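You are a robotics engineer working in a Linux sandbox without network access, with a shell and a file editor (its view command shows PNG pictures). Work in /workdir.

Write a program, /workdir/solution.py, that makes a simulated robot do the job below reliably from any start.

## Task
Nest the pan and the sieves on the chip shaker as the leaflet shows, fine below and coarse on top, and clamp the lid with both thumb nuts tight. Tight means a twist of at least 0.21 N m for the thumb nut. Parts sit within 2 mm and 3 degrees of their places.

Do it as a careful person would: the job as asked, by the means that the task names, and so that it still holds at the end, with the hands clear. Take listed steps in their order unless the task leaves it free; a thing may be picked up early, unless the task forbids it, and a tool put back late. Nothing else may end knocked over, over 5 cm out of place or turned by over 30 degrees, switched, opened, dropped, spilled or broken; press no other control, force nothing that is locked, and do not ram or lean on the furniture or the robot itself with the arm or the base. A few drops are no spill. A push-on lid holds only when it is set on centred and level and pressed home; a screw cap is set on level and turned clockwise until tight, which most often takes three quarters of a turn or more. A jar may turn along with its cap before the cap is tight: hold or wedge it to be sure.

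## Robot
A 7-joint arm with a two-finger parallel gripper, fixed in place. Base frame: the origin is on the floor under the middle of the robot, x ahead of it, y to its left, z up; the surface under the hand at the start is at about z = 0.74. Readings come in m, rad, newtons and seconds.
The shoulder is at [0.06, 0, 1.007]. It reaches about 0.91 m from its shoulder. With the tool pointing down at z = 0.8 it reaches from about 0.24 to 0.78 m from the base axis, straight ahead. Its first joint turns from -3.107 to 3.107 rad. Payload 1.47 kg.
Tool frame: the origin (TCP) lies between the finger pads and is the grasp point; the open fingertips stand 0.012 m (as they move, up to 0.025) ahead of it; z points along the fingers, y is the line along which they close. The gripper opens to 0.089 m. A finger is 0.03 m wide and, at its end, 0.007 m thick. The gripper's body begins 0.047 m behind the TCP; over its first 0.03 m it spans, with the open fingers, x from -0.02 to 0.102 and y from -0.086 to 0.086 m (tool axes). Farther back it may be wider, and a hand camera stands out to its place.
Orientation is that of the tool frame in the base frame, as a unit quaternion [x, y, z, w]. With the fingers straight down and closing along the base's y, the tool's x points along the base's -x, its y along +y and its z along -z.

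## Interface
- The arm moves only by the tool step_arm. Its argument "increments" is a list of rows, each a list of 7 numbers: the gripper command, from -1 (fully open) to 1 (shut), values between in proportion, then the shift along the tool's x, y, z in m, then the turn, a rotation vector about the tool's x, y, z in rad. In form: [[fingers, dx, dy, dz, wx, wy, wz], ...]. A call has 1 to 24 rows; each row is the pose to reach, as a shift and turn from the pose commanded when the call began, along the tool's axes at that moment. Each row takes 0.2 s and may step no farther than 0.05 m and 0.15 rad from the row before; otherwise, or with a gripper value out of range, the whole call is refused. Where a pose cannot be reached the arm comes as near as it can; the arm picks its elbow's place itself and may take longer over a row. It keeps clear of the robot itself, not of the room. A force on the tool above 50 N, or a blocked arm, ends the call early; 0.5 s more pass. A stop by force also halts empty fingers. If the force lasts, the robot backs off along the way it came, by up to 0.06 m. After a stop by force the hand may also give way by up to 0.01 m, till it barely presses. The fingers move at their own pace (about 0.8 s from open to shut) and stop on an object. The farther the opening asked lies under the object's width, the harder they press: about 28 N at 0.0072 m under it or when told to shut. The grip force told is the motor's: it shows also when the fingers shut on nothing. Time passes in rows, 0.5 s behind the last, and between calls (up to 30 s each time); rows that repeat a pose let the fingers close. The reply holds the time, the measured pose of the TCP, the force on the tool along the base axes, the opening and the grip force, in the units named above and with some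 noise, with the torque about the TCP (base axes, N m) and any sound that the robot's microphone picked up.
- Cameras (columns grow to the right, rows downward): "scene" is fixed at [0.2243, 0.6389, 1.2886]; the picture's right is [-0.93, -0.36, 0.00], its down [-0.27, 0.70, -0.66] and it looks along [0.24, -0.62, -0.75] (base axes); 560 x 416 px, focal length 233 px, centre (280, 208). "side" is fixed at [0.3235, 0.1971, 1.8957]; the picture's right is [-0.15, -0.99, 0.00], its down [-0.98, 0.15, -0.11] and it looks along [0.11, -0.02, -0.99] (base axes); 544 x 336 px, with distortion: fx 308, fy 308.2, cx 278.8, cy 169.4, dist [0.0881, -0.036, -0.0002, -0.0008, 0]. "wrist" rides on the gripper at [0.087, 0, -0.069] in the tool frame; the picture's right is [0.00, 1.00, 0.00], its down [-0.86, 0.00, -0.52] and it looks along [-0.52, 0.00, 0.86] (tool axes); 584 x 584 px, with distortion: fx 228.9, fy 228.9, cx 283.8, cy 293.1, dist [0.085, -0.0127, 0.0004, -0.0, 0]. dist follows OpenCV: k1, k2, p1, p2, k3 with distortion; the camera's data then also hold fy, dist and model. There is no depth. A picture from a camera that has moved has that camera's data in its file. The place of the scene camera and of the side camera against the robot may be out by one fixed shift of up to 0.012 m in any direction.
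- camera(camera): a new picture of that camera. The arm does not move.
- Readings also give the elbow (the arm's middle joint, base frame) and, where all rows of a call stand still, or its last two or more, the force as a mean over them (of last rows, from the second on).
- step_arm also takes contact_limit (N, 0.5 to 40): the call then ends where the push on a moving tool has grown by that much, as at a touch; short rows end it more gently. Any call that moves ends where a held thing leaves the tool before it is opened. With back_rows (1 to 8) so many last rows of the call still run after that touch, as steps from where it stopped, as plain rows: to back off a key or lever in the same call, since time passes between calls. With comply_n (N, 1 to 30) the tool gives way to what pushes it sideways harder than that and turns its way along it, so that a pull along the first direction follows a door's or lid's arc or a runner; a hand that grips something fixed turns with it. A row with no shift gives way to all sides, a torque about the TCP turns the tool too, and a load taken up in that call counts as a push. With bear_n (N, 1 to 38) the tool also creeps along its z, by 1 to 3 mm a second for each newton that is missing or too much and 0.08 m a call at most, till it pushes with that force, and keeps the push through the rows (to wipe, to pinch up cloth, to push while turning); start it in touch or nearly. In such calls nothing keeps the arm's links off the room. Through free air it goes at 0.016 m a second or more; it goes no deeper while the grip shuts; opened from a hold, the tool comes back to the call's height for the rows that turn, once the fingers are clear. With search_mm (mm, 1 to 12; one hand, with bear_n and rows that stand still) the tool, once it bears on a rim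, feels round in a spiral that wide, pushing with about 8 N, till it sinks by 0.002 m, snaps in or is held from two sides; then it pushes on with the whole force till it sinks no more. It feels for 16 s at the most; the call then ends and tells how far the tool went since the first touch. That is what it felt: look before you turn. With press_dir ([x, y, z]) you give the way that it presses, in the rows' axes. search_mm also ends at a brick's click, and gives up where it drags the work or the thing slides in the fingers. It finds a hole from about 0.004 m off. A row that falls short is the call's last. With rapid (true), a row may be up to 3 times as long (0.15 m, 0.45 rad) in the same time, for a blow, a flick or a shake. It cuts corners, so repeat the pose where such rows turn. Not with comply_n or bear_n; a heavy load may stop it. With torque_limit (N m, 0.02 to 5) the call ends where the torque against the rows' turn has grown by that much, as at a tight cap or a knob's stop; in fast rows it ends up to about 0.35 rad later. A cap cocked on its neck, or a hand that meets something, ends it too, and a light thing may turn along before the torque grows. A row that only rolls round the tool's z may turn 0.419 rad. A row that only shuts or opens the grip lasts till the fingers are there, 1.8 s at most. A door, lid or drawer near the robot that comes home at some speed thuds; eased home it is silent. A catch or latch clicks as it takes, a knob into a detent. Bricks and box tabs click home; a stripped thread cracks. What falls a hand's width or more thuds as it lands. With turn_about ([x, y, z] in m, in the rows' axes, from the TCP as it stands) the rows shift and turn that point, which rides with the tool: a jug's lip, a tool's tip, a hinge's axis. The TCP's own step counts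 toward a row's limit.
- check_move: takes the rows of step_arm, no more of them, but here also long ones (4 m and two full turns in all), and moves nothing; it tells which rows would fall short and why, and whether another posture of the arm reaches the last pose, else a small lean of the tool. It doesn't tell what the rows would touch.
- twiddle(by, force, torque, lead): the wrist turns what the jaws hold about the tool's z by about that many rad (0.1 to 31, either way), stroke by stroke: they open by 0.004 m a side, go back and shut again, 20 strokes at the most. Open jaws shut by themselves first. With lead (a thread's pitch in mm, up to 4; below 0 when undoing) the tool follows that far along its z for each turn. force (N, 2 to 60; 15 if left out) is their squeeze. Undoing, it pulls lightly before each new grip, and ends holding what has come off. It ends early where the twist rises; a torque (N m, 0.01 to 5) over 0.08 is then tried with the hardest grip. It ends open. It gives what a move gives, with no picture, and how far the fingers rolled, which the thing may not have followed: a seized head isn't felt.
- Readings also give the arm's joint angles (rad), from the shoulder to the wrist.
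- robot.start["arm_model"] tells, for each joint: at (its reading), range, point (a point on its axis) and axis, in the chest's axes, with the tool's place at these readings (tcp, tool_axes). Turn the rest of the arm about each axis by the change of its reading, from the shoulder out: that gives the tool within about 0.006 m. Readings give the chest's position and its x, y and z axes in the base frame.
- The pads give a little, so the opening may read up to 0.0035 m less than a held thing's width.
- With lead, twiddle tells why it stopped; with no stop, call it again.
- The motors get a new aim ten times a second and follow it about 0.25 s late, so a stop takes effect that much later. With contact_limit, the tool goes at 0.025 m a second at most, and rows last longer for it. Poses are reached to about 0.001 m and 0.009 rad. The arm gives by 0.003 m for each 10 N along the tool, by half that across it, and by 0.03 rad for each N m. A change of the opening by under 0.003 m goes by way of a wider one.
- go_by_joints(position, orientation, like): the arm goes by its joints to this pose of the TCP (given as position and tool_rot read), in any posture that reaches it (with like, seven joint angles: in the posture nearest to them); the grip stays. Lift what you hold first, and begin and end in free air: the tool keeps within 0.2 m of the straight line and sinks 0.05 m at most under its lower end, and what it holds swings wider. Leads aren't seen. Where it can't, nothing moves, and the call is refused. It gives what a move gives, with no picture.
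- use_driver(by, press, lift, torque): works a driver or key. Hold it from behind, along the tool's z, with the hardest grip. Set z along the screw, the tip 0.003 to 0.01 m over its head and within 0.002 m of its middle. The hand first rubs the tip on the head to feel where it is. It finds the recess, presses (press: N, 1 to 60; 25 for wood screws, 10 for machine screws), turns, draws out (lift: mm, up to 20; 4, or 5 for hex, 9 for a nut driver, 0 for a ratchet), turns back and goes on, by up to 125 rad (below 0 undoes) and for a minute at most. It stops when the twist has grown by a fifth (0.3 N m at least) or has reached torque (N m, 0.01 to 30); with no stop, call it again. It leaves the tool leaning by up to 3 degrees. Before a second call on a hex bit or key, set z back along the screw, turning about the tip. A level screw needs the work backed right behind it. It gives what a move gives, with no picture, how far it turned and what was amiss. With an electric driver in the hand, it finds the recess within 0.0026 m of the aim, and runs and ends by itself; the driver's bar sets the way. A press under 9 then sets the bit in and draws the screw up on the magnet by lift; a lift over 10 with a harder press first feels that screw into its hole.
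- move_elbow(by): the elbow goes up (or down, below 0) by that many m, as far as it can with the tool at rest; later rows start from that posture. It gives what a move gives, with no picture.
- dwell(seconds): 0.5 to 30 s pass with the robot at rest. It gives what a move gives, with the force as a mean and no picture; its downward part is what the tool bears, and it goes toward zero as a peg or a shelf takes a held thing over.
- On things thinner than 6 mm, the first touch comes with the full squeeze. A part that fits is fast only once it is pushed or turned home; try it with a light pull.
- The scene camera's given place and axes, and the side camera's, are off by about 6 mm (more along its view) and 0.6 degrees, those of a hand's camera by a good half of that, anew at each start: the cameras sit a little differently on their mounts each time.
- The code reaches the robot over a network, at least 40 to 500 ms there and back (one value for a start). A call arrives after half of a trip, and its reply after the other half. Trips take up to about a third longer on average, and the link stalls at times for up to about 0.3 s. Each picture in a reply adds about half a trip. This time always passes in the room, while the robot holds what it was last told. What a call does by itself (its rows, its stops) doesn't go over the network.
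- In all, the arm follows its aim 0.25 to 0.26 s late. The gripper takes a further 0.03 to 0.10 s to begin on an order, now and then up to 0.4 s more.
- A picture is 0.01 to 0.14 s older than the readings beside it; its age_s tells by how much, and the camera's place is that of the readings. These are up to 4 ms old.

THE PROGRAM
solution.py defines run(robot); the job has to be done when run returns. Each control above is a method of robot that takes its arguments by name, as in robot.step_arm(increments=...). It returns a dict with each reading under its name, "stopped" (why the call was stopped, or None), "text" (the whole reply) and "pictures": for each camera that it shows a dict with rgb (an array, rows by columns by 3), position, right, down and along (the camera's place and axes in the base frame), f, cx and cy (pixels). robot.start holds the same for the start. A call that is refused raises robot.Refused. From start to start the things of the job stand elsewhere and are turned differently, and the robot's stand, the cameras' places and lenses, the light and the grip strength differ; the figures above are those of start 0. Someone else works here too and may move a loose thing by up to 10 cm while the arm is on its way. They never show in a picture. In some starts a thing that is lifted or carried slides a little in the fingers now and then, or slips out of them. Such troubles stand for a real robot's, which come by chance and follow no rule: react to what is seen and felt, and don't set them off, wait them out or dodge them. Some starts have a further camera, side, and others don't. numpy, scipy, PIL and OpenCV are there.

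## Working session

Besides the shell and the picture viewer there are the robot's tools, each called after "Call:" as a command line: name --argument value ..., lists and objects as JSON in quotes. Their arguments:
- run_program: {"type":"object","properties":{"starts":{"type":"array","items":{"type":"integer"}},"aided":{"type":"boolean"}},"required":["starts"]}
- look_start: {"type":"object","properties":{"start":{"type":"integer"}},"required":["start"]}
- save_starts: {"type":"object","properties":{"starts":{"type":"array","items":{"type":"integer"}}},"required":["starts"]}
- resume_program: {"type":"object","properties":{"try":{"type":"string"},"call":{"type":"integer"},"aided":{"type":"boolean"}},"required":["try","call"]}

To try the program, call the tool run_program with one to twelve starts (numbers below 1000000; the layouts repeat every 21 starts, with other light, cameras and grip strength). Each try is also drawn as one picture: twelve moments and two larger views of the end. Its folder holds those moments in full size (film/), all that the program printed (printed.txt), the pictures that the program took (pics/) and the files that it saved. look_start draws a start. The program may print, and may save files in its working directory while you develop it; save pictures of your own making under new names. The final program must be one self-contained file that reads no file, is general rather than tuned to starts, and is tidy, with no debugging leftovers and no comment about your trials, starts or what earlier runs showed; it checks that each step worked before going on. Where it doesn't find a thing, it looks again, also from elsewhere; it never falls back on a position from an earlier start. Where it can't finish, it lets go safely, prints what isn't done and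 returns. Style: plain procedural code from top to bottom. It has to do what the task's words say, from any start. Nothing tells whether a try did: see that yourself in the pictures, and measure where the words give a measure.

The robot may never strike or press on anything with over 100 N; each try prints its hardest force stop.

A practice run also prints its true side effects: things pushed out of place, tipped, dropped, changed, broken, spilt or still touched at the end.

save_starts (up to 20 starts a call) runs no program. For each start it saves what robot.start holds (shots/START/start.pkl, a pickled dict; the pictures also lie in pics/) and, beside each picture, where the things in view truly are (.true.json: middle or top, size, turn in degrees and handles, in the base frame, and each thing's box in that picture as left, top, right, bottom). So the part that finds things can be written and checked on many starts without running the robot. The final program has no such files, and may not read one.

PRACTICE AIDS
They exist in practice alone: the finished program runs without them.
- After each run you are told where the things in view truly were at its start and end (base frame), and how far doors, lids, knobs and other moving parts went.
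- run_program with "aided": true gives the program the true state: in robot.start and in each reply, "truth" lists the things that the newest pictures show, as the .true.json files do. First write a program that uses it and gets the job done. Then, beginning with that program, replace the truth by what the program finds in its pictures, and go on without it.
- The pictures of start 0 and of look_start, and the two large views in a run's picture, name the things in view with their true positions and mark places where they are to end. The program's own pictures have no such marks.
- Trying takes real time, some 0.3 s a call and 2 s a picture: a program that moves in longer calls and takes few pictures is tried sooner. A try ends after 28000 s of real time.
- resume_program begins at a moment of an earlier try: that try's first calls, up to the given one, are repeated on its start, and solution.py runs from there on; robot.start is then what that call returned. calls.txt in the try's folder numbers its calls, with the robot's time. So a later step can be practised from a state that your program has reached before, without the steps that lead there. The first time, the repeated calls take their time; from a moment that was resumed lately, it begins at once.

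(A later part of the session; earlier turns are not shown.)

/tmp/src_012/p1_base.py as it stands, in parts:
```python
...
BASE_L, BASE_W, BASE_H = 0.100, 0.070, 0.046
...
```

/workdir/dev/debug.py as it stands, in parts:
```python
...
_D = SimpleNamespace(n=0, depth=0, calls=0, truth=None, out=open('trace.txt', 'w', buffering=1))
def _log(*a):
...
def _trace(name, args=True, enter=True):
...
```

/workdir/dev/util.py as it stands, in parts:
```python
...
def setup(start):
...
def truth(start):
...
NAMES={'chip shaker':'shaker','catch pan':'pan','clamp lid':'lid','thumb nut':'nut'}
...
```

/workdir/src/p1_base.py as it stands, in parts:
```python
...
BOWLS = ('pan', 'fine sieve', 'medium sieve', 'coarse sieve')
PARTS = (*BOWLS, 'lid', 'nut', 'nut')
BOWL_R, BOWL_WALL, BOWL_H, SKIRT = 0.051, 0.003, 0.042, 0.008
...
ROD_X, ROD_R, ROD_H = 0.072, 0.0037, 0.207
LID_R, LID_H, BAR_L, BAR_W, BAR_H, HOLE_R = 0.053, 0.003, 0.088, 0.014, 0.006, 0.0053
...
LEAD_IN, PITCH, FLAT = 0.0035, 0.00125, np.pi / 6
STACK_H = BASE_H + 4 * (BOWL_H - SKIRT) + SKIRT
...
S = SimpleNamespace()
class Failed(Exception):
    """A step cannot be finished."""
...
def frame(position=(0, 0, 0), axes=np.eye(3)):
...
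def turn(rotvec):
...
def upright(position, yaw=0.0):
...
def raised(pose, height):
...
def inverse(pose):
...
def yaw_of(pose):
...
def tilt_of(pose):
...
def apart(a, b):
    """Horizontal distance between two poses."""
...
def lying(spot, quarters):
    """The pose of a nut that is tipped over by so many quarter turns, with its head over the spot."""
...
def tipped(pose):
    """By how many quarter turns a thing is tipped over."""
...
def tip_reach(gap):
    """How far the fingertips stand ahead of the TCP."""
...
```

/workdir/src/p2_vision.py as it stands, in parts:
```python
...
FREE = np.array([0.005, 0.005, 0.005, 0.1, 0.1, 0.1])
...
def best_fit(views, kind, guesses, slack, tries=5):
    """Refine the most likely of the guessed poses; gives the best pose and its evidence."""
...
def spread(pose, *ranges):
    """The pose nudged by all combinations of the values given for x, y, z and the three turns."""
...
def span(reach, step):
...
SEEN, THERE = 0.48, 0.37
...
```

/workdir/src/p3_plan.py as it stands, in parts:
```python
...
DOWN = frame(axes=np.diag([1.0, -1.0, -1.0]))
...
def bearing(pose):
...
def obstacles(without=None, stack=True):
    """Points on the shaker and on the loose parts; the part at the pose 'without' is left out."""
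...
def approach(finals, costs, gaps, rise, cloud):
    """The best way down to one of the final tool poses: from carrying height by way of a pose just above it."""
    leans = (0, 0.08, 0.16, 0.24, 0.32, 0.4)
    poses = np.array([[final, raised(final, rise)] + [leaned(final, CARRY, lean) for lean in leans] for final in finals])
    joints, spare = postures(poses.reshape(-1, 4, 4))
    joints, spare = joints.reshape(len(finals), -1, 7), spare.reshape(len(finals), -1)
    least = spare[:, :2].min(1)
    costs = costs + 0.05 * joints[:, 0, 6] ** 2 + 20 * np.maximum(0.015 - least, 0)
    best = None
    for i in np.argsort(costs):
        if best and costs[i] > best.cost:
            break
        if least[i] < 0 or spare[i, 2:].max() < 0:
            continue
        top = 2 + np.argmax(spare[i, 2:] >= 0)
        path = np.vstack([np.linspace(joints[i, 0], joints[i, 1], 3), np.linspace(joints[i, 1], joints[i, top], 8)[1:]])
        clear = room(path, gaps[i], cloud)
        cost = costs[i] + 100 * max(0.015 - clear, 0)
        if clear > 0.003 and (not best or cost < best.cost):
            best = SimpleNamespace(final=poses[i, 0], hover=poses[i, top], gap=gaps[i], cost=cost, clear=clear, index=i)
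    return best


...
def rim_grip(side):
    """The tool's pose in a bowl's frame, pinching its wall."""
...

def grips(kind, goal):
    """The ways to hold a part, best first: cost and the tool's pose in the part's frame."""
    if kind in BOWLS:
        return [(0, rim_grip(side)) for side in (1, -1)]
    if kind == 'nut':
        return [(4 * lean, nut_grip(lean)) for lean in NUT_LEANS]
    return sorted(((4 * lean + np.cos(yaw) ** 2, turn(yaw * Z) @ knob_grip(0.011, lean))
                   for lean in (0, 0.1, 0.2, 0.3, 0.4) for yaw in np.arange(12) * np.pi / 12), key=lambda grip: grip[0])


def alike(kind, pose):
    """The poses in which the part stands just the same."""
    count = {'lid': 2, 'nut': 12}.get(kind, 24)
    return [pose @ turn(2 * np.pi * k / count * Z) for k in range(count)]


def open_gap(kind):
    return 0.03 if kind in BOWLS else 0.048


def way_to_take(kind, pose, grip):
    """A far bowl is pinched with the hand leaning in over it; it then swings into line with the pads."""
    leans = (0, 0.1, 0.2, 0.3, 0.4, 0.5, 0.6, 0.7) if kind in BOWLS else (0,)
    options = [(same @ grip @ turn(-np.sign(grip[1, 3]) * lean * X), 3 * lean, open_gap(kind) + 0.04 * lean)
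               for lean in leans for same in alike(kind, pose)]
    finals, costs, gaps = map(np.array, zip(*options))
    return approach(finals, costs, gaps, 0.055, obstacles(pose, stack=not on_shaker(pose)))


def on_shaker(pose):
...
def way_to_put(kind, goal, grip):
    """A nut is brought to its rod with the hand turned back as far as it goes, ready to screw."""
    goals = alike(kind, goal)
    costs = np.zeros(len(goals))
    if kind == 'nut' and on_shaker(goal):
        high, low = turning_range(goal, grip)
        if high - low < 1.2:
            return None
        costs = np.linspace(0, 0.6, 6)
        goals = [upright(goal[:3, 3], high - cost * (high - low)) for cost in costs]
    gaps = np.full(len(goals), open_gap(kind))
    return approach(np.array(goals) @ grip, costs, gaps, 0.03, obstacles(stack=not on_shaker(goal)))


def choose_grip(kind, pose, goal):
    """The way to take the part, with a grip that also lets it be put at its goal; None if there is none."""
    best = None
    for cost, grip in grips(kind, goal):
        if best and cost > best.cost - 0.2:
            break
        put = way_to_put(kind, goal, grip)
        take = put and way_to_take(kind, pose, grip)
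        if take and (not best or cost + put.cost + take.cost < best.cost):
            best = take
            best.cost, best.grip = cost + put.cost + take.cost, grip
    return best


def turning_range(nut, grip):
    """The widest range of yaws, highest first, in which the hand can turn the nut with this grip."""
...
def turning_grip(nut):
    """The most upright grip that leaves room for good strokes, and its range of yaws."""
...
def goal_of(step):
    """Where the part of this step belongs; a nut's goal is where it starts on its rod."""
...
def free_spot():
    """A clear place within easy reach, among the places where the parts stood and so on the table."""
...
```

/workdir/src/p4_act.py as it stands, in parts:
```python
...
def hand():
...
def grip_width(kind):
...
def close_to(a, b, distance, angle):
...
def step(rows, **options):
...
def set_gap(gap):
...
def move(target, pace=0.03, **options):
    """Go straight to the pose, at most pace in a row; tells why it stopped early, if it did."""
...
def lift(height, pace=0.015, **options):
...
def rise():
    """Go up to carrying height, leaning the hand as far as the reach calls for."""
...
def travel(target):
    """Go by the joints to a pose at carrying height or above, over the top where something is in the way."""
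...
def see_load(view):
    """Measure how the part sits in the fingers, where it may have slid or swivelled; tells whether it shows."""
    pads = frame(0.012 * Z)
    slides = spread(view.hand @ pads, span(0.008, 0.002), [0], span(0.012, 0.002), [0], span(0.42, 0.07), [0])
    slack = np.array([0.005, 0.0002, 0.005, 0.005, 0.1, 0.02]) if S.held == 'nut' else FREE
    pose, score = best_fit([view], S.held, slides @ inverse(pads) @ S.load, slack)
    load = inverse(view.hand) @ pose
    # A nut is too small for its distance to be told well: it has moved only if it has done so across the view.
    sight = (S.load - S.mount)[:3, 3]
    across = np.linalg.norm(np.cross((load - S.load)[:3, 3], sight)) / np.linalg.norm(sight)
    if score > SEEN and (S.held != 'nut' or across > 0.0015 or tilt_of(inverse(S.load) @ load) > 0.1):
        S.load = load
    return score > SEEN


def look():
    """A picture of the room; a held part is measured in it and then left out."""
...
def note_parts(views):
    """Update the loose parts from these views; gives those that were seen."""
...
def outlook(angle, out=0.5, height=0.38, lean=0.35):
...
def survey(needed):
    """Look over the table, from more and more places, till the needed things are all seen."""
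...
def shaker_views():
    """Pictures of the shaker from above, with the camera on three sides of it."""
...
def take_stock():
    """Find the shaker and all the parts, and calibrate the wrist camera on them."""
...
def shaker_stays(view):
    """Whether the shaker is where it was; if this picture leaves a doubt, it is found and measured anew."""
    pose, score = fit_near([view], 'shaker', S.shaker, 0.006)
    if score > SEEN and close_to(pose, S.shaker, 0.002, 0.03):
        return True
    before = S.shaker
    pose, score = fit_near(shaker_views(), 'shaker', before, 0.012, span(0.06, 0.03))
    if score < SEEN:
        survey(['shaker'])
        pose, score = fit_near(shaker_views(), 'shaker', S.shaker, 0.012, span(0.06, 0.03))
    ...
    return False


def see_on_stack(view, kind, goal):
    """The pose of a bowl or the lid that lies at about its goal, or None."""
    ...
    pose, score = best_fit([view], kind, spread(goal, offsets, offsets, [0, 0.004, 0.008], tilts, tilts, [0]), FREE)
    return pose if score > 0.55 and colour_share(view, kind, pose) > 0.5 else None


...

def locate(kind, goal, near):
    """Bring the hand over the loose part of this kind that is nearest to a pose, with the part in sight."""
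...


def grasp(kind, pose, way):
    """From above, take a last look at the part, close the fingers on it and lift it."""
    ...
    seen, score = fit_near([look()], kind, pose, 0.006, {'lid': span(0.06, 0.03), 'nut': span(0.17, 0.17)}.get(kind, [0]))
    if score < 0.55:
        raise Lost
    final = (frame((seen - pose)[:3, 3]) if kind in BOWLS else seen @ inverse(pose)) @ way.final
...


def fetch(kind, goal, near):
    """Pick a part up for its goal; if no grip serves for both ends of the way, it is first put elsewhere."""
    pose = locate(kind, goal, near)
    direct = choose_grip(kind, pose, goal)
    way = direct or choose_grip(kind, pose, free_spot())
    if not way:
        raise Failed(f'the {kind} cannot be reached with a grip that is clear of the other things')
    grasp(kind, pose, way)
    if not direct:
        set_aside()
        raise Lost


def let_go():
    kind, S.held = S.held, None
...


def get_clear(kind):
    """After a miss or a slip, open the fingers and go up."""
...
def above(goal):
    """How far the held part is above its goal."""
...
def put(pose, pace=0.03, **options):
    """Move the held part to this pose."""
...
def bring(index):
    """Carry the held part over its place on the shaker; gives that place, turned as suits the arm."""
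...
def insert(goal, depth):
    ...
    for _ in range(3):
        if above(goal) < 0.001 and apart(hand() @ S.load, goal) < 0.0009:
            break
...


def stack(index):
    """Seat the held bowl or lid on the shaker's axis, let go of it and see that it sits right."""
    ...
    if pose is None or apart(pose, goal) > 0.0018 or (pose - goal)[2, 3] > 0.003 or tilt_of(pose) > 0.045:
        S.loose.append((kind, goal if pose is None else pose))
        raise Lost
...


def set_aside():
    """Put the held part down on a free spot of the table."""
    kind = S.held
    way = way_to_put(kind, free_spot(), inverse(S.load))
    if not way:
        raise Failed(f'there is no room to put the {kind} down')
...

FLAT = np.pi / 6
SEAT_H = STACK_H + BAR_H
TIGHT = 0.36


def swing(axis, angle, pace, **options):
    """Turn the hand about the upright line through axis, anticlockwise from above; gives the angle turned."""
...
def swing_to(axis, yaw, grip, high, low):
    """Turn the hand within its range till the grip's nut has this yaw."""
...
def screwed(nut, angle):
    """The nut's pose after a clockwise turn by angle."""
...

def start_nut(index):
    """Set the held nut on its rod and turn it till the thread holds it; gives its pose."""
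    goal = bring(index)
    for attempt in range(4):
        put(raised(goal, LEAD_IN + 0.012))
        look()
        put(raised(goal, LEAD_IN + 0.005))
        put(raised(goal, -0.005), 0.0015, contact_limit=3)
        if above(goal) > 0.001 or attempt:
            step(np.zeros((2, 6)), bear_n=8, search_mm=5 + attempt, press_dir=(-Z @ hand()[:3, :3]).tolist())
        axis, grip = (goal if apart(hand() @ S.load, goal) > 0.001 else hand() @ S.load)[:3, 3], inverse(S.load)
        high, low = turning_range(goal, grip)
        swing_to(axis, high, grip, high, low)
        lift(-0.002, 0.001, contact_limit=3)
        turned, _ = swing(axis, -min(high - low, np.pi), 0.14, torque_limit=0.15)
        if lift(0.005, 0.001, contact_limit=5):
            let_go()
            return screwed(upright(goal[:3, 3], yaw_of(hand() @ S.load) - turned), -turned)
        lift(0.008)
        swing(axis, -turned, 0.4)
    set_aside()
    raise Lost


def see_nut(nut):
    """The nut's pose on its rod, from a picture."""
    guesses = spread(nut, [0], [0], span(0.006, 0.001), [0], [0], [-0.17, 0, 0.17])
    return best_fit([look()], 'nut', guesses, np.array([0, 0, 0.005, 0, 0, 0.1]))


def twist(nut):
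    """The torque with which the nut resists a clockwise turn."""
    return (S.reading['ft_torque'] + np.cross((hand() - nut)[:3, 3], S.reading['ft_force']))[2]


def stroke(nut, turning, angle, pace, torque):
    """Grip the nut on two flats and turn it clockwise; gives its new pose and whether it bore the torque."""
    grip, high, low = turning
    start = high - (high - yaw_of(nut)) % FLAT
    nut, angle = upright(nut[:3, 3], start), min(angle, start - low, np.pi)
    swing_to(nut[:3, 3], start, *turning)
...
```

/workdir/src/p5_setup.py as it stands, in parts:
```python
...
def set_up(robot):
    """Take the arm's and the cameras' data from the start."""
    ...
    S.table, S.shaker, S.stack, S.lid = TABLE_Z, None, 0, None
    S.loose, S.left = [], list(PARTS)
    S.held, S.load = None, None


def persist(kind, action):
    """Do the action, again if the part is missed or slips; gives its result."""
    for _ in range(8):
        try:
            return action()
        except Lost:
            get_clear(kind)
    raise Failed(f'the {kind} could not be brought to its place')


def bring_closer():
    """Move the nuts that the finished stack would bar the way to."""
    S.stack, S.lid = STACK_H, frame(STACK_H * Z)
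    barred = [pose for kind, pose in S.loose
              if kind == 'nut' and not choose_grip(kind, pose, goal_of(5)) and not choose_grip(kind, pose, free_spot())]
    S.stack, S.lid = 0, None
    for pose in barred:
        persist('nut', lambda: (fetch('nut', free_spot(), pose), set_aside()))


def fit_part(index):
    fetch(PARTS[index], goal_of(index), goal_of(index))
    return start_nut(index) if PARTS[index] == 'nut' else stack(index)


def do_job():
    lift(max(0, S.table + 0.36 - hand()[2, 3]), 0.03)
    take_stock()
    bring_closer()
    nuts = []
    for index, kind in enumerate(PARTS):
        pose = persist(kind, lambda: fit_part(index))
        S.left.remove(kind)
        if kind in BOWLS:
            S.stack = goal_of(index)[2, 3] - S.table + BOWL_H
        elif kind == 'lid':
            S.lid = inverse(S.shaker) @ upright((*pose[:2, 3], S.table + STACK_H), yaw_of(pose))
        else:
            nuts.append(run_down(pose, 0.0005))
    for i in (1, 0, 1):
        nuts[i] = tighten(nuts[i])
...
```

View /tmp/a.png

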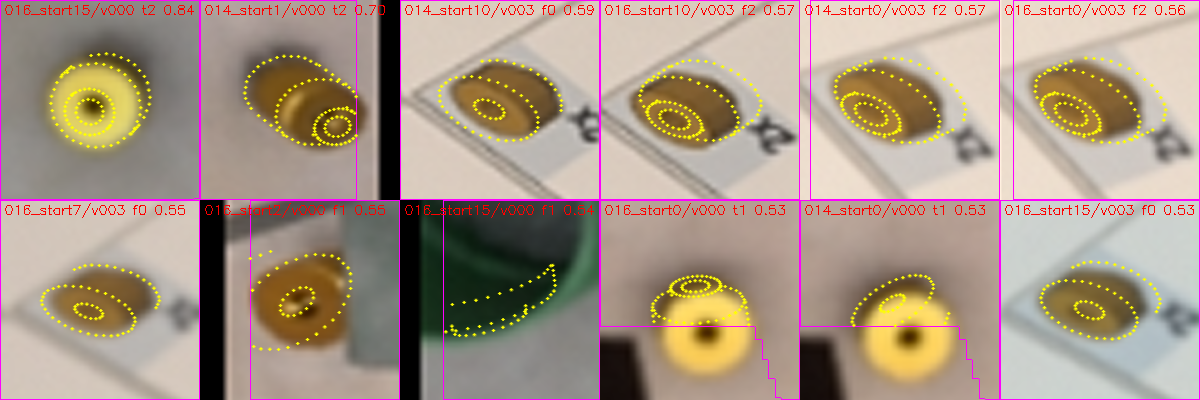

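```bash
cd /workdir; python3 - <<'E'
def sub(f, a, b):
    s=open(f).read()
    assert s.count(a)==1, (f,a,s.count(a))
    open(f,'w').write(s.replace(a,b))
def between(f,a,b,new):
    s=open(f).read(); i=s.index(a); j=s.index(b,i) if b else len(s)
    open(f,'w').write(s[:i]+new+s[j:])
p1,p2,p3,p4,p5=[f'src/{x}' for x in ('p1_base.py','p2_vision.py','p3_plan.py','p4_act.py','p5_setup.py')]
sub(p3,"20 * np.maximum(0.015 - least, 0)","60 * np.maximum(0.015 - least, 0)")
sub(p3,'''def grips(kind, goal):
    """The ways to hold a part, best first: cost and the tool's pose in the part's frame."""
    if kind in BOWLS:
        return [(0, rim_grip(side)) for side in (1, -1)]
''','''def corner_grip(lean):
    """The tool's pose over a spot, the pads' lower corner just above it."""
    return frame(0.002 * Z) @ DOWN @ turn(lean * Y) @ frame((0.015 * np.sign(lean), 0, -tip_reach(0.028)))


def grips(kind, pose):
    """The ways to hold a part, best first: cost and the tool's pose in the part's frame."""
    if kind in BOWLS:
        return [(0, rim_grip(side)) for side in (1, -1)]
    if tipped(pose):
        spot = inverse(lying(np.eye(4), tipped(pose)))
        return [(0, spot @ turn(yaw * Z) @ corner_grip(lean)) for lean in (1.05, -0.52, 0.3, 0) for yaw in (0, np.pi)]
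''')
between(p3,"def alike(","def open_gap",'''def alike(kind, pose):
    """The part's pose turned about its upright axis, by the steps that leave a standing part the same."""
    count = {'lid': 2, 'nut': 12}.get(kind, 24)
    return [pose @ turn(2 * np.pi * k / count * np.round(Z @ pose[:3, :3])) for k in range(count)]


''')
sub(p3,'''               for lean in leans for same in alike(kind, pose)]
    finals, costs, gaps = map(np.array, zip(*options))
    return approach(finals, costs, gaps, 0.055, obstacles(pose, stack=not on_shaker(pose)))
''','''               for lean in leans for same in ([pose] if tipped(pose) == 1 else alike(kind, pose))]
    finals, costs, gaps = map(np.array, zip(*options))
    return approach(finals, costs, gaps, 0.055, obstacles(pose, stack=kind == 'nut' or not on_shaker(pose)))
''')
sub(p3,'''        if high - low < 1.2:
            return None
        costs = np.linspace(0, 0.6, 6)
        goals = [upright(goal[:3, 3], high - cost * (high - low)) for cost in costs]
''','''        if high - low < 0.8:
            return None
        shares = np.linspace(0, 0.6, 6)
        goals = [upright(goal[:3, 3], high - share * (high - low)) for share in shares]
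        costs = shares + max(1.7 - (high - low), 0)
''')
sub(p3,"in grips(kind, goal):","in grips(kind, pose):")
sub(p3,'''            best.cost, best.grip = cost + put.cost + take.cost, grip
    return best

''','''            best.cost, best.grip, best.goal = cost + put.cost + take.cost, grip, goal
    return best


def plan(kind, pose, goal):
    """The way to take the part to its goal or, if no grip serves for both ends, to a free spot; or None.

    A nut that has fallen over is put down a quarter turn nearer to upright.
    """
    ends = [lying(free_spot(), tipped(pose) - k) for k in (1, 0)] if tipped(pose) else [goal, free_spot()]
    return next(filter(None, (choose_grip(kind, pose, end) for end in ends)), None)

''')

sub(p4,'''    if score > SEEN and (S.held != 'nut' or across > 0.0015 or tilt_of(inverse(S.load) @ load) > 0.1):
        S.load = load
    return score > SEEN
''','''    if score > THERE and (S.held != 'nut' or across > 0.0015 or tilt_of(inverse(S.load) @ load) > 0.1):
        S.load = load
    return score > THERE
''')
sub(p4,"    if score > SEEN and close_to(pose, S.shaker, 0.002, 0.03):","    if score > THERE and close_to(pose, S.shaker, 0.002, 0.03):")
sub(p4,"return pose if score > 0.55 and colour_share","return pose if score > THERE and colour_share")
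between(p4,"def locate(","def grasp(",'''def nearest(kind, near):
    return min((pose for name, pose in S.loose if name == kind), key=lambda pose: apart(pose, near))


def locate(kind, goal, near):
    """Bring the hand over the loose part of this kind that is nearest to a pose; gives its pose as seen from there."""
    for _ in range(8):
        pose = nearest(kind, near)
        way = plan(kind, pose, goal)
        out = np.clip(np.linalg.norm(pose[:2, 3] - S.shoulder[:2]), 0.35, 0.63)
        travel(way.hover if way else outlook(bearing(pose), out, 0.33, 0.2))
        view = look()
        askew = see_on_stack(view, kind, goal) if kind != 'nut' and on_shaker(pose) else None
        if askew is not None:
            pose[:] = askew
            return pose
        note_parts([view])
        if nearest(kind, pose) is pose:
            survey([kind] * S.left.count(kind))
        elif apart(nearest(kind, pose), pose) < 0.02:
            if way and kind == 'nut' and S.fallen:
                move(raised(way.final, 0.07))
                note_parts([look()])
            return nearest(kind, pose)
    raise Failed(f'the {kind} does not stay where it is seen')


''')
sub(p4,"    if score < 0.55:\n","    if score < THERE:\n")
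between(p4,"def fetch(","def let_go(",'''def fetch(kind, goal, near):
    """Pick a part up for its goal; where the plan has a stop on the way, it is put down there."""
    pose = locate(kind, goal, near)
    way = plan(kind, pose, goal)
    if not way:
        raise Failed(f'the {kind} cannot be reached with a grip that is clear of the other things')
    grasp(kind, pose, way)
    if way.goal is not goal:
        set_aside(way.goal)
        raise Lost


''')
s=open(p4).read().replace("    set_aside()\n","    set_aside(free_spot())\n"); open(p4,'w').write(s)
sub(p4,'''def set_aside():
    """Put the held part down on a free spot of the table."""
    kind = S.held
    way = way_to_put(kind, free_spot(), inverse(S.load))
''','''def set_aside(spot):
    """Put the held part down on the table."""
    kind = S.held
    way = way_to_put(kind, spot, inverse(S.load))
''')
sub(p4,"if above(goal) < 0.001 and apart","if above(goal) < 0.003 and apart")
sub(p4,"S.loose.append((kind, goal if pose is None else pose))","S.loose.append((kind, goal))")
sub(p4,"FLAT = np.pi / 6\nSEAT_H = STACK_H + BAR_H\nTIGHT = 0.36\n","SEAT_H = STACK_H + BAR_H\nTIGHT, WELL_TIGHT = 0.27, 0.36\n")
between(p4,"def start_nut(",None,'''def start_nut(index):
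    """Set the held nut on its rod and turn it till the thread holds it against a light pull; gives its pose."""
    goal = bring(index)
    for attempt in range(4):
        put(raised(goal, LEAD_IN + 0.012))
        look()
        high, low = turning_range(goal, inverse(S.load))
        goal = upright(goal[:3, 3], high)
        put(raised(goal, LEAD_IN + 0.005))
        put(raised(goal, -0.005), 0.0015, contact_limit=3)
        if above(goal) > 0.0015 or attempt:
            step(np.zeros((2, 6)), bear_n=8, search_mm=5 + attempt, press_dir=(-Z @ hand()[:3, :3]).tolist())
        axis = (goal if apart(hand() @ S.load, goal) > 0.001 else hand() @ S.load)[:3, 3]
        lift(-0.002, 0.001, contact_limit=3)
        turned, _ = swing(axis, -min(high - low, np.pi), 0.14, torque_limit=0.15)
        if lift(0.012, 0.001, contact_limit=5):
            let_go()
            return screwed(goal, -turned)
        swing(axis, -turned, 0.4)
    set_aside(free_spot())
    raise Lost


def see_nut(nut):
    """The nut's pose on its rod, from a picture."""
    guesses = spread(nut, [0], [0], span(0.006, 0.001), [0], [0], [-0.17, 0, 0.17])
    seen, score = best_fit([look()], 'nut', guesses, FREE * (0, 0, 1, 0, 0, 1))
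    if score < SEEN:
        raise Failed('a nut is not on its rod')
    return seen


def twist(nut):
    """The torque with which the nut resists a clockwise turn."""
    return (S.reading['ft_torque'] + np.cross((hand() - nut)[:3, 3], S.reading['ft_force']))[2]


def stroke(nut, turning, angle, pace, torque):
    """Grip the nut on two flats and turn it clockwise; gives its new pose and whether it bore the torque."""
    grip, high, low = turning
    start = high - (high - yaw_of(nut)) % FLAT
    nut = upright(nut[:3, 3], start)
    swing_to(nut[:3, 3], start, *turning)
    if not close_to(S.aim, nut @ grip, 0.0005, 0.01):
        move(nut @ grip)
    set_gap(0)
    if abs(S.reading['finger_gap'] - grip_width('nut')) > 0.004:
        raise Failed('a nut is not on its rod')
    limit = float(max(torque - twist(nut), 0.1))
    turned, stopped = swing(nut[:3, 3], -min(angle, start - low, np.pi), pace, torque_limit=limit)
    set_gap(0.044)
    return screwed(nut, -turned), bool(stopped)


def run_down(nut):
    """Turn the nut down its rod till it all but touches the lid's bar; gives its new pose."""
    turning, stops = turning_grip(nut), 0
    move(upright(nut[:3, 3], yaw_of(hand() @ DOWN)) @ turning[0])
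    for _ in range(60):
        left = (nut[2, 3] - S.table - SEAT_H) / PITCH * 2 * np.pi - 0.15
        if left < 0.1 or stops == 2:
            return nut
        nut, stopped = stroke(nut, turning, left, 0.28, 0.2)
        stops = stops + 1 if stopped else 0
    raise Failed('a nut does not go down its rod')


def tighten(nut, torque):
    """Go to the nut and give it a short turn; gives its new pose and whether it bore the torque."""
    turning = grip, high, low = turning_grip(nut)
    if apart(hand(), nut) > 0.03:
        finals = np.array([upright(nut[:3, 3], yaw) @ grip for yaw in np.linspace(high, (high + low) / 2, 5)])
        way = approach(finals, np.arange(5.0), [open_gap('nut')] * 5, 0.03, obstacles(stack=False))
        if not way:
            raise Failed('a nut cannot be reached on its rod')
        travel(way.hover)
        move(raised(way.final, 0.02))
        move(way.final, 0.004, contact_limit=4)
    return stroke(upright(nut[:3, 3], yaw_of(see_nut(nut))), turning, 0.38, 0.08, torque)


def clamp():
    """Tighten the nuts by turns, so that the lid stays level, till one after the other bears the torque.

    The fingers slip at a torque that depends on their strength, so a little less is asked for as it goes on.
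    """
    bore = False
    for count in range(24):
        index = (count + 1) % 2
        torque = np.interp(count, (6, 12), (WELL_TIGHT, TIGHT))
        bore_before, (S.nuts[index], bore) = bore, tighten(S.nuts[index], torque)
        if bore and bore_before:
            return
    raise Failed('the nuts do not get tight')
''')

sub(p5,'''    S.loose, S.left = [], list(PARTS)
''','''    S.loose, S.left, S.nuts, S.fallen = [], list(PARTS), [], False
''')
between(p5,"def persist(",None,'''def persist(kind, action):
    """Do the action, again if the part is missed or slips; gives its result."""
    for _ in range(12):
        try:
            return action()
        except Lost:
            S.fallen |= kind == 'nut'
            get_clear(kind)
    raise Failed(f'the {kind} could not be brought to its place')


def bring_closer():
    """Move the nuts that the finished stack would bar the way to."""
    S.stack, S.lid = STACK_H, frame(STACK_H * Z)
    barred = [pose for kind, pose in S.loose if kind == 'nut' and not plan(kind, pose, goal_of(5))]
    S.stack, S.lid = 0, None
    for pose in barred:
        persist('nut', lambda: (fetch('nut', free_spot(), pose), set_aside(free_spot())))


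def fit_part(index):
    fetch(PARTS[index], goal_of(index), goal_of(index))
    return start_nut(index) if PARTS[index] == 'nut' else stack(index)


def check_work():
    """With the hand clear, see that the lid lies level on the stack and that both nuts are down on it."""
    rise()
    for nut in S.nuts:
        S.held = None
    views = shaker_views()


def do_job():
    lift(max(0, S.table + 0.36 - hand()[2, 3]), 0.03)
    take_stock()
    bring_closer()
    for index, kind in enumerate(PARTS):
        pose = persist(kind, lambda: fit_part(index))
        S.left.remove(kind)
        if kind in BOWLS:
            S.stack = goal_of(index)[2, 3] - S.table + BOWL_H
        elif kind == 'lid':
            S.lid = inverse(S.shaker) @ upright((*pose[:2, 3], S.table + STACK_H), yaw_of(pose))
        else:
            S.nuts.append(run_down(pose))
    clamp()


def run(robot):
    set_up(robot)
    try:
        do_job()
    except Failed as reason:
        print('Not done:', reason)
    rise()
''')
E
cat >> dev/debug.py <<'E'
_trace('clamp'); _trace('plan', enter=False)
_tighten = tighten
def tighten(nut, torque):
    r = _tighten(nut, torque)
    if _D.truth is not None:
        T = [t for t in S.robot.camera(camera='wrist')['truth'] if t['name'] == 'thumb nut']; _D.calls += 1
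        T.sort(key=lambda t: np.linalg.norm(np.array(t['centre'][:2]) - goal_of(5)[:2, 3]))
        _log('TRUE', [t['yaw'] for t in T], r[1], f'{torque:.2f}')
    return r
_start_nut = start_nut
def start_nut(index):
    r = _start_nut(index)
    if _D.truth is not None:
        T = [t for t in S.robot.camera(camera='wrist')['truth'] if t['name'] == 'thumb nut']; _D.calls += 1
        T.sort(key=lambda t: np.linalg.norm(np.array(t['centre'][:2]) - r[:2, 3]))
        _log('SEATYAW', index, round(T[0]['yaw'] + (S.table + ROD_H - LEAD_IN - r[2, 3]) / PITCH * 360), T[0]['centre'])
    return r
E
./build.sh; cat t11.py
```

```text
built
exec(open('dev/util.py').read())
for s in map(int,sys.argv[1:]):
    st=setup(s); T=truth(s)
    tools,c,a=arm(np.array([st['joint angles']])); e=inverse(tools[0])@hand()
    P=lambda t:upright((*t['centre'][:2],0.74),np.radians(t['yaw']))
    S.loose=[(NAMES.get(t['name'],t['name']),P(t)) for t in T if t['name']!='chip shaker']
    S.shaker=[P(t) for t in T if t['name']=='chip shaker'][0]
    sc=st['pictures']['scene']; aim=sc['position']+sc['along']*(0.74-sc['position'][2])/sc['along'][2]
    bs=[bearing(p) for k,p in S.loose]
    out=f'{s:2d} fk {np.abs(e[:3,3]).max()*1000:.1f} {np.abs(rotvec_of(e)).max()*1000:.1f} aim {min(bs)-bearing(frame(aim)):.2f} {max(bs)-bearing(frame(aim)):.2f} |'
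    t0=time.time()
    for i,kind in enumerate(list(S.left)):
        item=[x for x in S.loose if x[0]==kind][0]
        goal=raised(S.shaker,BASE_H+i*0.034) if i<4 else raised(S.shaker,STACK_H) if i==4 else S.shaker@frame((ROD_X*(1 if i==5 else -1),0,ROD_H-0.004))
        try:
            w=choose_grip(kind,item[1],goal)
            S.loose=[x for x in S.loose if x is not item]
            p=way_to_put(kind,goal,w.grip)
            out+=f' {kind[:4]} L{tilt_of(w.final):.1f}/{tilt_of(w.hover):.1f} c{w.clear*1000:.0f},{p.clear*1000:.0f}'
            if kind=='lid': out+=f' y{np.degrees(np.arctan2(w.grip[1,0],w.grip[0,0])):.0f}'
            if kind=='nut':
                g,hi,lo=turning_grip(goal); h2,l2=turning_range(goal,w.grip); out+=f' R{h2-l2:.1f} S{tilt_of(g):.1f},{hi-lo:.1f}'
        except (Failed,AttributeError) as f: out+=f' {kind} FAIL'
        if i<4: S.stack=BASE_H+i*0.034+BOWL_H
        if i==4: S.lid=frame(STACK_H*Z)
    print(out,f'{time.time()-t0:.1f}s')
```

```bash
cd /workdir; cat > t11.py <<'E'
exec(open('dev/util.py').read())
for s in map(int,sys.argv[1:]):
    st=setup(s); T=truth(s)
    P=lambda t:upright((*t['centre'][:2],0.74),np.radians(t['yaw']))
    S.loose=[(NAMES.get(t['name'],t['name']),P(t)) for t in T if t['name']!='chip shaker']
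    S.shaker=[P(t) for t in T if t['name']=='chip shaker'][0]
    S.on_table=[p[:2,3] for k,p in S.loose]
    out=f'{s:2d} |'
    t0=time.time()
    for i,kind in enumerate(list(S.left)):
        goal=goal_of(i)
        pose=nearest(kind,goal)
        w=plan(kind,pose,goal)
        S.loose=[x for x in S.loose if x[1] is not pose]
        if not w: out+=f' {kind} FAIL'
        elif w.goal is not goal: out+=f' {kind} ASIDE'
        else:
            p=way_to_put(kind,goal,w.grip)
            bad=sum(way_to_put(kind,goal,w.grip@frame(d)) is None for d in 0.005*np.array([X,-X,Z,-Z]))
            out+=f' {kind[:4]} L{tilt_of(w.final):.1f} c{w.clear*1000:.0f},{p.clear*1000:.0f}'+'!'*bad
            if kind=='nut':
                g,hi,lo=turning_grip(goal); h2,l2=turning_range(goal,w.grip); out+=f' R{h2-l2:.1f} S{tilt_of(g):.1f},{hi-lo:.1f}'
        if i<4: S.stack=BASE_H+i*0.034+BOWL_H
        if i==4: S.lid=frame(STACK_H*Z)
    print(out,f'{time.time()-t0:.1f}s')
E
(python3 t11.py $(seq 0 10) > /tmp/o1 &  python3 t11.py $(seq 11 20) > /tmp/o2; wait); cat /tmp/o1 /tmp/o2
```

```text
 0 | pan L0.0 c26,14 fine L0.0 c39,14 medi L0.0 c39,20 coar L0.1 c36,17 lid L0.0 c32,29 nut L0.0 c20,21 R3.8 S0.0,3.8 nut L0.1 c24,18 R3.4 S0.0,3.8 7.6s
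 1 | pan L0.0 c39,14 fine L0.0 c39,14 medi L0.2 c32,33 coar L0.0 c39,52 lid L0.0 c32,29 nut L0.1 c19,18 R3.8 S0.0,3.8 nut L0.0 c24,17 R3.8 S0.0,3.8 8.6s
 2 | pan L0.1 c16,12 fine L0.0 c39,14 medi L0.3 c29,20 coar L0.0 c39,40 lid L0.0 c32,29 nut L0.0 c24,15 R3.8 S0.0,3.8 nut L0.0 c16,16 R3.8 S0.0,3.8 8.2s
 3 | pan L0.0 c39,11 fine L0.0 c39,14 medi L0.4 c25,15 coar L0.0 c39,16 lid L0.1 c32,27 nut L0.0 c24,21 R3.8 S0.0,3.8 nut L0.3 c23,15 R1.6 S0.4,2.0 7.9s
 4 | pan L0.1 c36,14 fine L0.0 c39,14 medi L0.0 c39,15 coar L0.0 c39,40 lid L0.0 c32,29 nut L0.0 c24,15 R3.8 S0.0,3.8 nut L0.0 c24,16 R3.8 S0.0,3.8 7.4s
 5 | pan L0.2 c32,14 fine L0.0 c39,14 medi L0.6 c16,20 coar L0.0 c39,40 lid L0.0 c32,29 nut L0.0 c17,16 R3.8 S0.0,3.8 nut L0.0 c24,16 R3.8 S0.0,3.8 6.3s
 6 | pan L0.0 c39,14 fine L0.0 c33,13 medi L0.3 c29,20 coar L0.0 c39,17 lid L0.0 c32,29 nut FAIL nut L0.0 c24,21 R3.8 S0.0,3.8 7.1s
 7 | pan L0.0 c39,14 fine L0.1 c20,13 medi L0.0 c39,20 coar L0.0 c39,17 lid L0.0 c32,29 nut L0.0 c7,21 R3.8 S0.0,3.8 nut L0.0 c24,21 R3.8 S0.0,3.8 6.2s
 8 | pan L0.0 c39,14 fine L0.0 c39,13 medi L0.6 c11,15 coar L0.0 c39,16 lid L0.0 c32,29 nut L0.0 c24,20 R3.8 S0.0,3.8 nut L0.0 c24,20 R3.8 S0.0,3.8 5.1s
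 9 | pan L0.0 c39,14 fine L0.0 c39,14 medi L0.0 c39,33 coar L0.0 c29,42 lid L0.0 c32,29 nut L0.0 c24,18 R3.8 S0.0,3.8 nut L0.0 c24,18 R3.8 S0.0,3.8 4.2s
10 | pan L0.0 c22,14 fine L0.0 c39,14 medi L0.2 c32,33 coar L0.0 c39,52 lid L0.0 c32,29 nut L0.2 c23,21 R2.0 S0.2,2.0 nut L0.0 c24,15 R3.8 S0.0,3.8 4.9s
11 | pan L0.2 c31,14 fine L0.0 c39,14 medi L0.0 c39,33 coar L0.0 c39,42 lid L0.0 c32,29 nut L0.1 c24,22 R2.8 S0.1,2.8 nut L0.0 c24,16 R3.8 S0.0,3.8 7.6s
12 | pan L0.4 c25,14 fine L0.0 c39,14 medi L0.0 c21,15 coar L0.0 c39,40 lid L0.0 c32,29 nut L0.1 c12,17 R3.8 S0.0,3.8 nut L0.1 c24,16 R3.8 S0.0,3.8 7.7s
13 | pan L0.0 c39,14 fine L0.0 c39,14 medi L0.0 c32,33 coar L0.1 c36,42 lid L0.0 c32,29 nut L0.0 c24,18 R3.8 S0.0,3.8 nut L0.0 c24,18 R3.8 S0.0,3.8 7.0s
14 | pan L0.0 c39,14 fine L0.1 c36,13 medi L0.0 c39,20 coar L0.0 c39,16 lid L0.0 c32,29 nut L0.0 c24,21 R3.8 S0.0,3.8 nut L0.0 c24,21 R3.8 S0.0,3.8 8.3s
15 | pan L0.0 c39,14 fine L0.0 c39,14 medi L0.0 c39,33 coar L0.0 c39,42 lid L0.0 c32,29 nut L0.2 c15,21 R2.6 S0.1,2.2 nut L0.0 c24,16 R3.8 S0.0,3.8 7.5s
16 | pan L0.0 c39,14 fine L0.0 c33,14 medi L0.0 c39,20 coar L0.0 c39,33 lid L0.0 c32,29 nut L0.2 c23,17 R2.6 S0.1,2.4 nut L0.0 c24,21 R3.8 S0.0,3.8 7.3s
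17 | pan L0.0 c39,14 fine L0.3 c29,13 medi L0.0 c39,20 coar L0.0 c39,16 lid L0.0 c32,29 nut L0.0 c24,21 R3.8 S0.0,3.8 nut L0.0 c24,21 R3.8 S0.0,3.8 5.7s
18 | pan L0.1 c36,14 fine L0.0 c39,14 medi L0.0 c39,15 coar L0.0 c39,40 lid L0.0 c32,29 nut L0.0 c12,16 R3.8 S0.0,3.8 nut L0.0 c24,16 R3.8 S0.0,3.8 5.2s
19 | pan L0.2 c32,14 fine L0.0 c39,14 medi L0.0 c31,33 coar L0.0 c39,42 lid L0.0 c32,29 nut L0.0 c24,18 R3.8 S0.0,3.8 nut L0.0 c24,18 R3.8 S0.0,3.8 4.3s
20 | pan L0.0 c39,14 fine L0.0 c39,14 medi L0.0 c39,32 coar L0.0 c39,42 lid L0.0 c32,29 nut L0.0 c12,19 R3.8 S0.0,3.8 nut L0.0 c16,20 R3.8 S0.0,3.8 4.2s
```

Call:
run_program --starts '[0,6,10,12,15,3]' --aided true

```text
start 0: the program ran to its end; ended at 623 s after 320 calls; force stops 0; side effects: none; picture: runs/020_start0/film.png
truly, at the start (base frame, m): chip shaker middle [0.674, 0.108, 0.844], turned 137.0 degrees; catch pan middle [0.679, -0.118, 0.761], turned -83.0 degrees; fine sieve middle [0.409, 0.519, 0.761], turned 47.0 degrees; medium sieve middle [0.64, -0.309, 0.761], turned -22.0 degrees; coarse sieve middle [0.728, 0.378, 0.761], turned -45.0 degrees; clamp lid middle [0.53, 0.349, 0.755], turned -14.0 degrees; thumb nut middle [0.493, 0.047, 0.748], turned -170.0 degrees; thumb nut middle [0.385, -0.18, 0.748], turned -145.0 degrees
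truly, at the end (base frame, m): chip shaker middle [0.674, 0.108, 0.844], turned 137.0 degrees; catch pan middle [0.673, 0.108, 0.807], turned -127.0 degrees; fine sieve middle [0.673, 0.108, 0.841], turned -27.0 degrees; medium sieve middle [0.674, 0.108, 0.875], turned 10.0 degrees; coarse sieve middle [0.674, 0.108, 0.909], turned -133.0 degrees; clamp lid middle [0.673, 0.109, 0.945], turned -44.0 degrees; thumb nut middle [0.727, 0.059, 0.944], turned -81.0 degrees; thumb nut middle [0.622, 0.157, 0.944], turned -6.0 degrees; leaflet middle [0.928, 0.174, 0.873], turned -90.0 degrees
end t 623.1 views 50 cpu 34

start 6: the program ran to its end; ended at 681 s after 410 calls; force stops 0; side effects: none; picture: runs/020_start6/film.png
truly, at the start (base frame, m): chip shaker middle [0.623, -0.205, 0.844], turned -80.0 degrees; catch pan middle [0.311, -0.328, 0.761], turned -79.0 degrees; fine sieve middle [0.727, 0.136, 0.761], turned -13.0 degrees; medium sieve middle [0.689, -0.515, 0.761], turned -81.0 degrees; coarse sieve middle [0.732, -0.003, 0.761], turned -103.0 degrees; clamp lid middle [0.393, -0.03, 0.755], turned 148.0 degrees; thumb nut middle [0.424, -0.154, 0.748], turned 176.0 degrees; thumb nut middle [0.767, -0.307, 0.748], turned -64.0 degrees
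truly, at the end (base frame, m): chip shaker middle [0.623, -0.205, 0.844], turned -80.0 degrees; catch pan middle [0.623, -0.205, 0.807], turned -113.0 degrees; fine sieve middle [0.623, -0.206, 0.841], turned -45.0 degrees; medium sieve middle [0.624, -0.205, 0.875], turned -161.0 degrees; coarse sieve middle [0.624, -0.206, 0.909], turned -122.0 degrees; clamp lid middle [0.624, -0.205, 0.945], turned 100.0 degrees; thumb nut middle [0.611, -0.134, 0.944], turned -110.0 degrees; thumb nut middle [0.636, -0.276, 0.944], turned 72.0 degrees; leaflet middle [0.952, -0.014, 0.873], turned -90.0 degrees
end t 680.8 views 71 cpu 53

start 10: the program ran to its end; ended at 652 s after 372 calls; force stops 0; side effects: none; picture: runs/020_start10/film.png
truly, at the start (base frame, m): chip shaker middle [0.678, -0.11, 0.844], turned -13.0 degrees; catch pan middle [0.711, -0.284, 0.761], turned 63.0 degrees; fine sieve middle [0.7, 0.247, 0.761], turned -70.0 degrees; medium sieve middle [0.662, -0.5, 0.761], turned -75.0 degrees; coarse sieve middle [0.7, 0.101, 0.761], turned 5.0 degrees; clamp lid middle [0.484, 0.269, 0.755], turned 119.0 degrees; thumb nut middle [0.519, -0.32, 0.748], turned 40.0 degrees; thumb nut middle [0.42, -0.241, 0.748], turned 120.0 degrees
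truly, at the end (base frame, m): chip shaker middle [0.678, -0.11, 0.844], turned -13.0 degrees; catch pan middle [0.678, -0.111, 0.807], turned 6.0 degrees; fine sieve middle [0.679, -0.11, 0.841], turned -114.0 degrees; medium sieve middle [0.679, -0.11, 0.875], turned 17.0 degrees; coarse sieve middle [0.679, -0.11, 0.909], turned -22.0 degrees; clamp lid middle [0.68, -0.11, 0.945], turned 167.0 degrees; thumb nut middle [0.749, -0.126, 0.944], turned 100.0 degrees; thumb nut middle [0.608, -0.095, 0.944], turned -122.0 degrees; leaflet middle [0.944, -0.087, 0.873], turned -94.0 degrees
end t 652.0 views 54 cpu 37

start 12: the program ran to its end; ended at 559 s after 323 calls; force stops 0; side effects: none; picture: runs/020_start12/film.png
truly, at the start (base frame, m): chip shaker middle [0.552, -0.224, 0.844], turned -170.0 degrees; catch pan middle [0.804, -0.38, 0.761], turned -112.0 degrees; fine sieve middle [0.678, 0.267, 0.761], turned -38.0 degrees; medium sieve middle [0.5, -0.41, 0.761], turned -15.0 degrees; coarse sieve middle [0.732, 0.063, 0.761], turned -17.0 degrees; clamp lid middle [0.484, 0.049, 0.755], turned -23.0 degrees; thumb nut middle [0.701, -0.305, 0.748], turned -42.0 degrees; thumb nut middle [0.576, -0.51, 0.748], turned 31.0 degrees
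truly, at the end (base frame, m): chip shaker middle [0.552, -0.224, 0.844], turned -170.0 degrees; catch pan middle [0.553, -0.224, 0.807], turned 19.0 degrees; fine sieve middle [0.553, -0.224, 0.841], turned -73.0 degrees; medium sieve middle [0.552, -0.224, 0.875], turned -6.0 degrees; coarse sieve middle [0.552, -0.224, 0.909], turned -53.0 degrees; clamp lid middle [0.551, -0.223, 0.945], turned -171.0 degrees; thumb nut middle [0.623, -0.212, 0.944], turned 28.0 degrees; thumb nut middle [0.481, -0.236, 0.944], turned 119.0 degrees
end t 558.6 views 51 cpu 34

start 15: the program ran to its end; ended at 671 s after 344 calls; force stops 0; side effects: none; picture: runs/020_start15/film.png
truly, at the start (base frame, m): chip shaker middle [0.663, -0.147, 0.844], turned 13.0 degrees; catch pan middle [0.67, -0.407, 0.761], turned -5.0 degrees; fine sieve middle [0.647, 0.218, 0.761], turned 4.0 degrees; medium sieve middle [0.434, -0.34, 0.761], turned 102.0 degrees; coarse sieve middle [0.628, 0.043, 0.761], turned 92.0 degrees; clamp lid middle [0.439, 0.112, 0.755], turned -32.0 degrees; thumb nut middle [0.47, -0.105, 0.748], turned 8.0 degrees; thumb nut middle [0.573, -0.279, 0.748], turned -119.0 degrees
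truly, at the end (base frame, m): chip shaker middle [0.663, -0.147, 0.844], turned 13.0 degrees; catch pan middle [0.664, -0.147, 0.807], turned 100.0 degrees; fine sieve middle [0.664, -0.146, 0.841], turned -32.0 degrees; medium sieve middle [0.664, -0.147, 0.875], turned 146.0 degrees; coarse sieve middle [0.664, -0.147, 0.909], turned 76.0 degrees; clamp lid middle [0.663, -0.147, 0.945], turned -168.0 degrees; thumb nut middle [0.592, -0.162, 0.944], turned 51.0 degrees; thumb nut middle [0.733, -0.131, 0.944], turned -123.0 degrees; leaflet middle [0.939, -0.114, 0.873], turned -88.0 degrees
end t 670.9 views 50 cpu 33

start 3: the program ran to its end; ended at 657 s after 381 calls; force stops 0; side effects: none; picture: runs/020_start3/film.png
truly, at the start (base frame, m): chip shaker middle [0.678, -0.291, 0.844], turned 101.0 degrees; catch pan middle [0.397, -0.44, 0.761], turned 130.0 degrees; fine sieve middle [0.635, 0.22, 0.761], turned -12.0 degrees; medium sieve middle [0.643, -0.588, 0.761], turned -147.0 degrees; coarse sieve middle [0.63, -0.011, 0.761], turned 159.0 degrees; clamp lid middle [0.354, -0.014, 0.755], turned -160.0 degrees; thumb nut middle [0.407, -0.218, 0.748], turned 36.0 degrees; thumb nut middle [0.454, -0.136, 0.748], turned 168.0 degrees
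truly, at the end (base frame, m): chip shaker middle [0.678, -0.291, 0.844], turned 101.0 degrees; catch pan middle [0.678, -0.292, 0.807], turned 111.0 degrees; fine sieve middle [0.678, -0.292, 0.841], turned -88.0 degrees; medium sieve middle [0.679, -0.291, 0.875], turned -90.0 degrees; coarse sieve middle [0.679, -0.291, 0.909], turned -160.0 degrees; clamp lid middle [0.679, -0.29, 0.945], turned -78.0 degrees; thumb nut middle [0.693, -0.362, 0.944], turned 60.0 degrees; thumb nut middle [0.664, -0.221, 0.944], turned -105.0 degrees; leaflet middle [0.89, -0.311, 0.873], turned -92.0 degrees
end t 657.0 views 54 cpu 47
```

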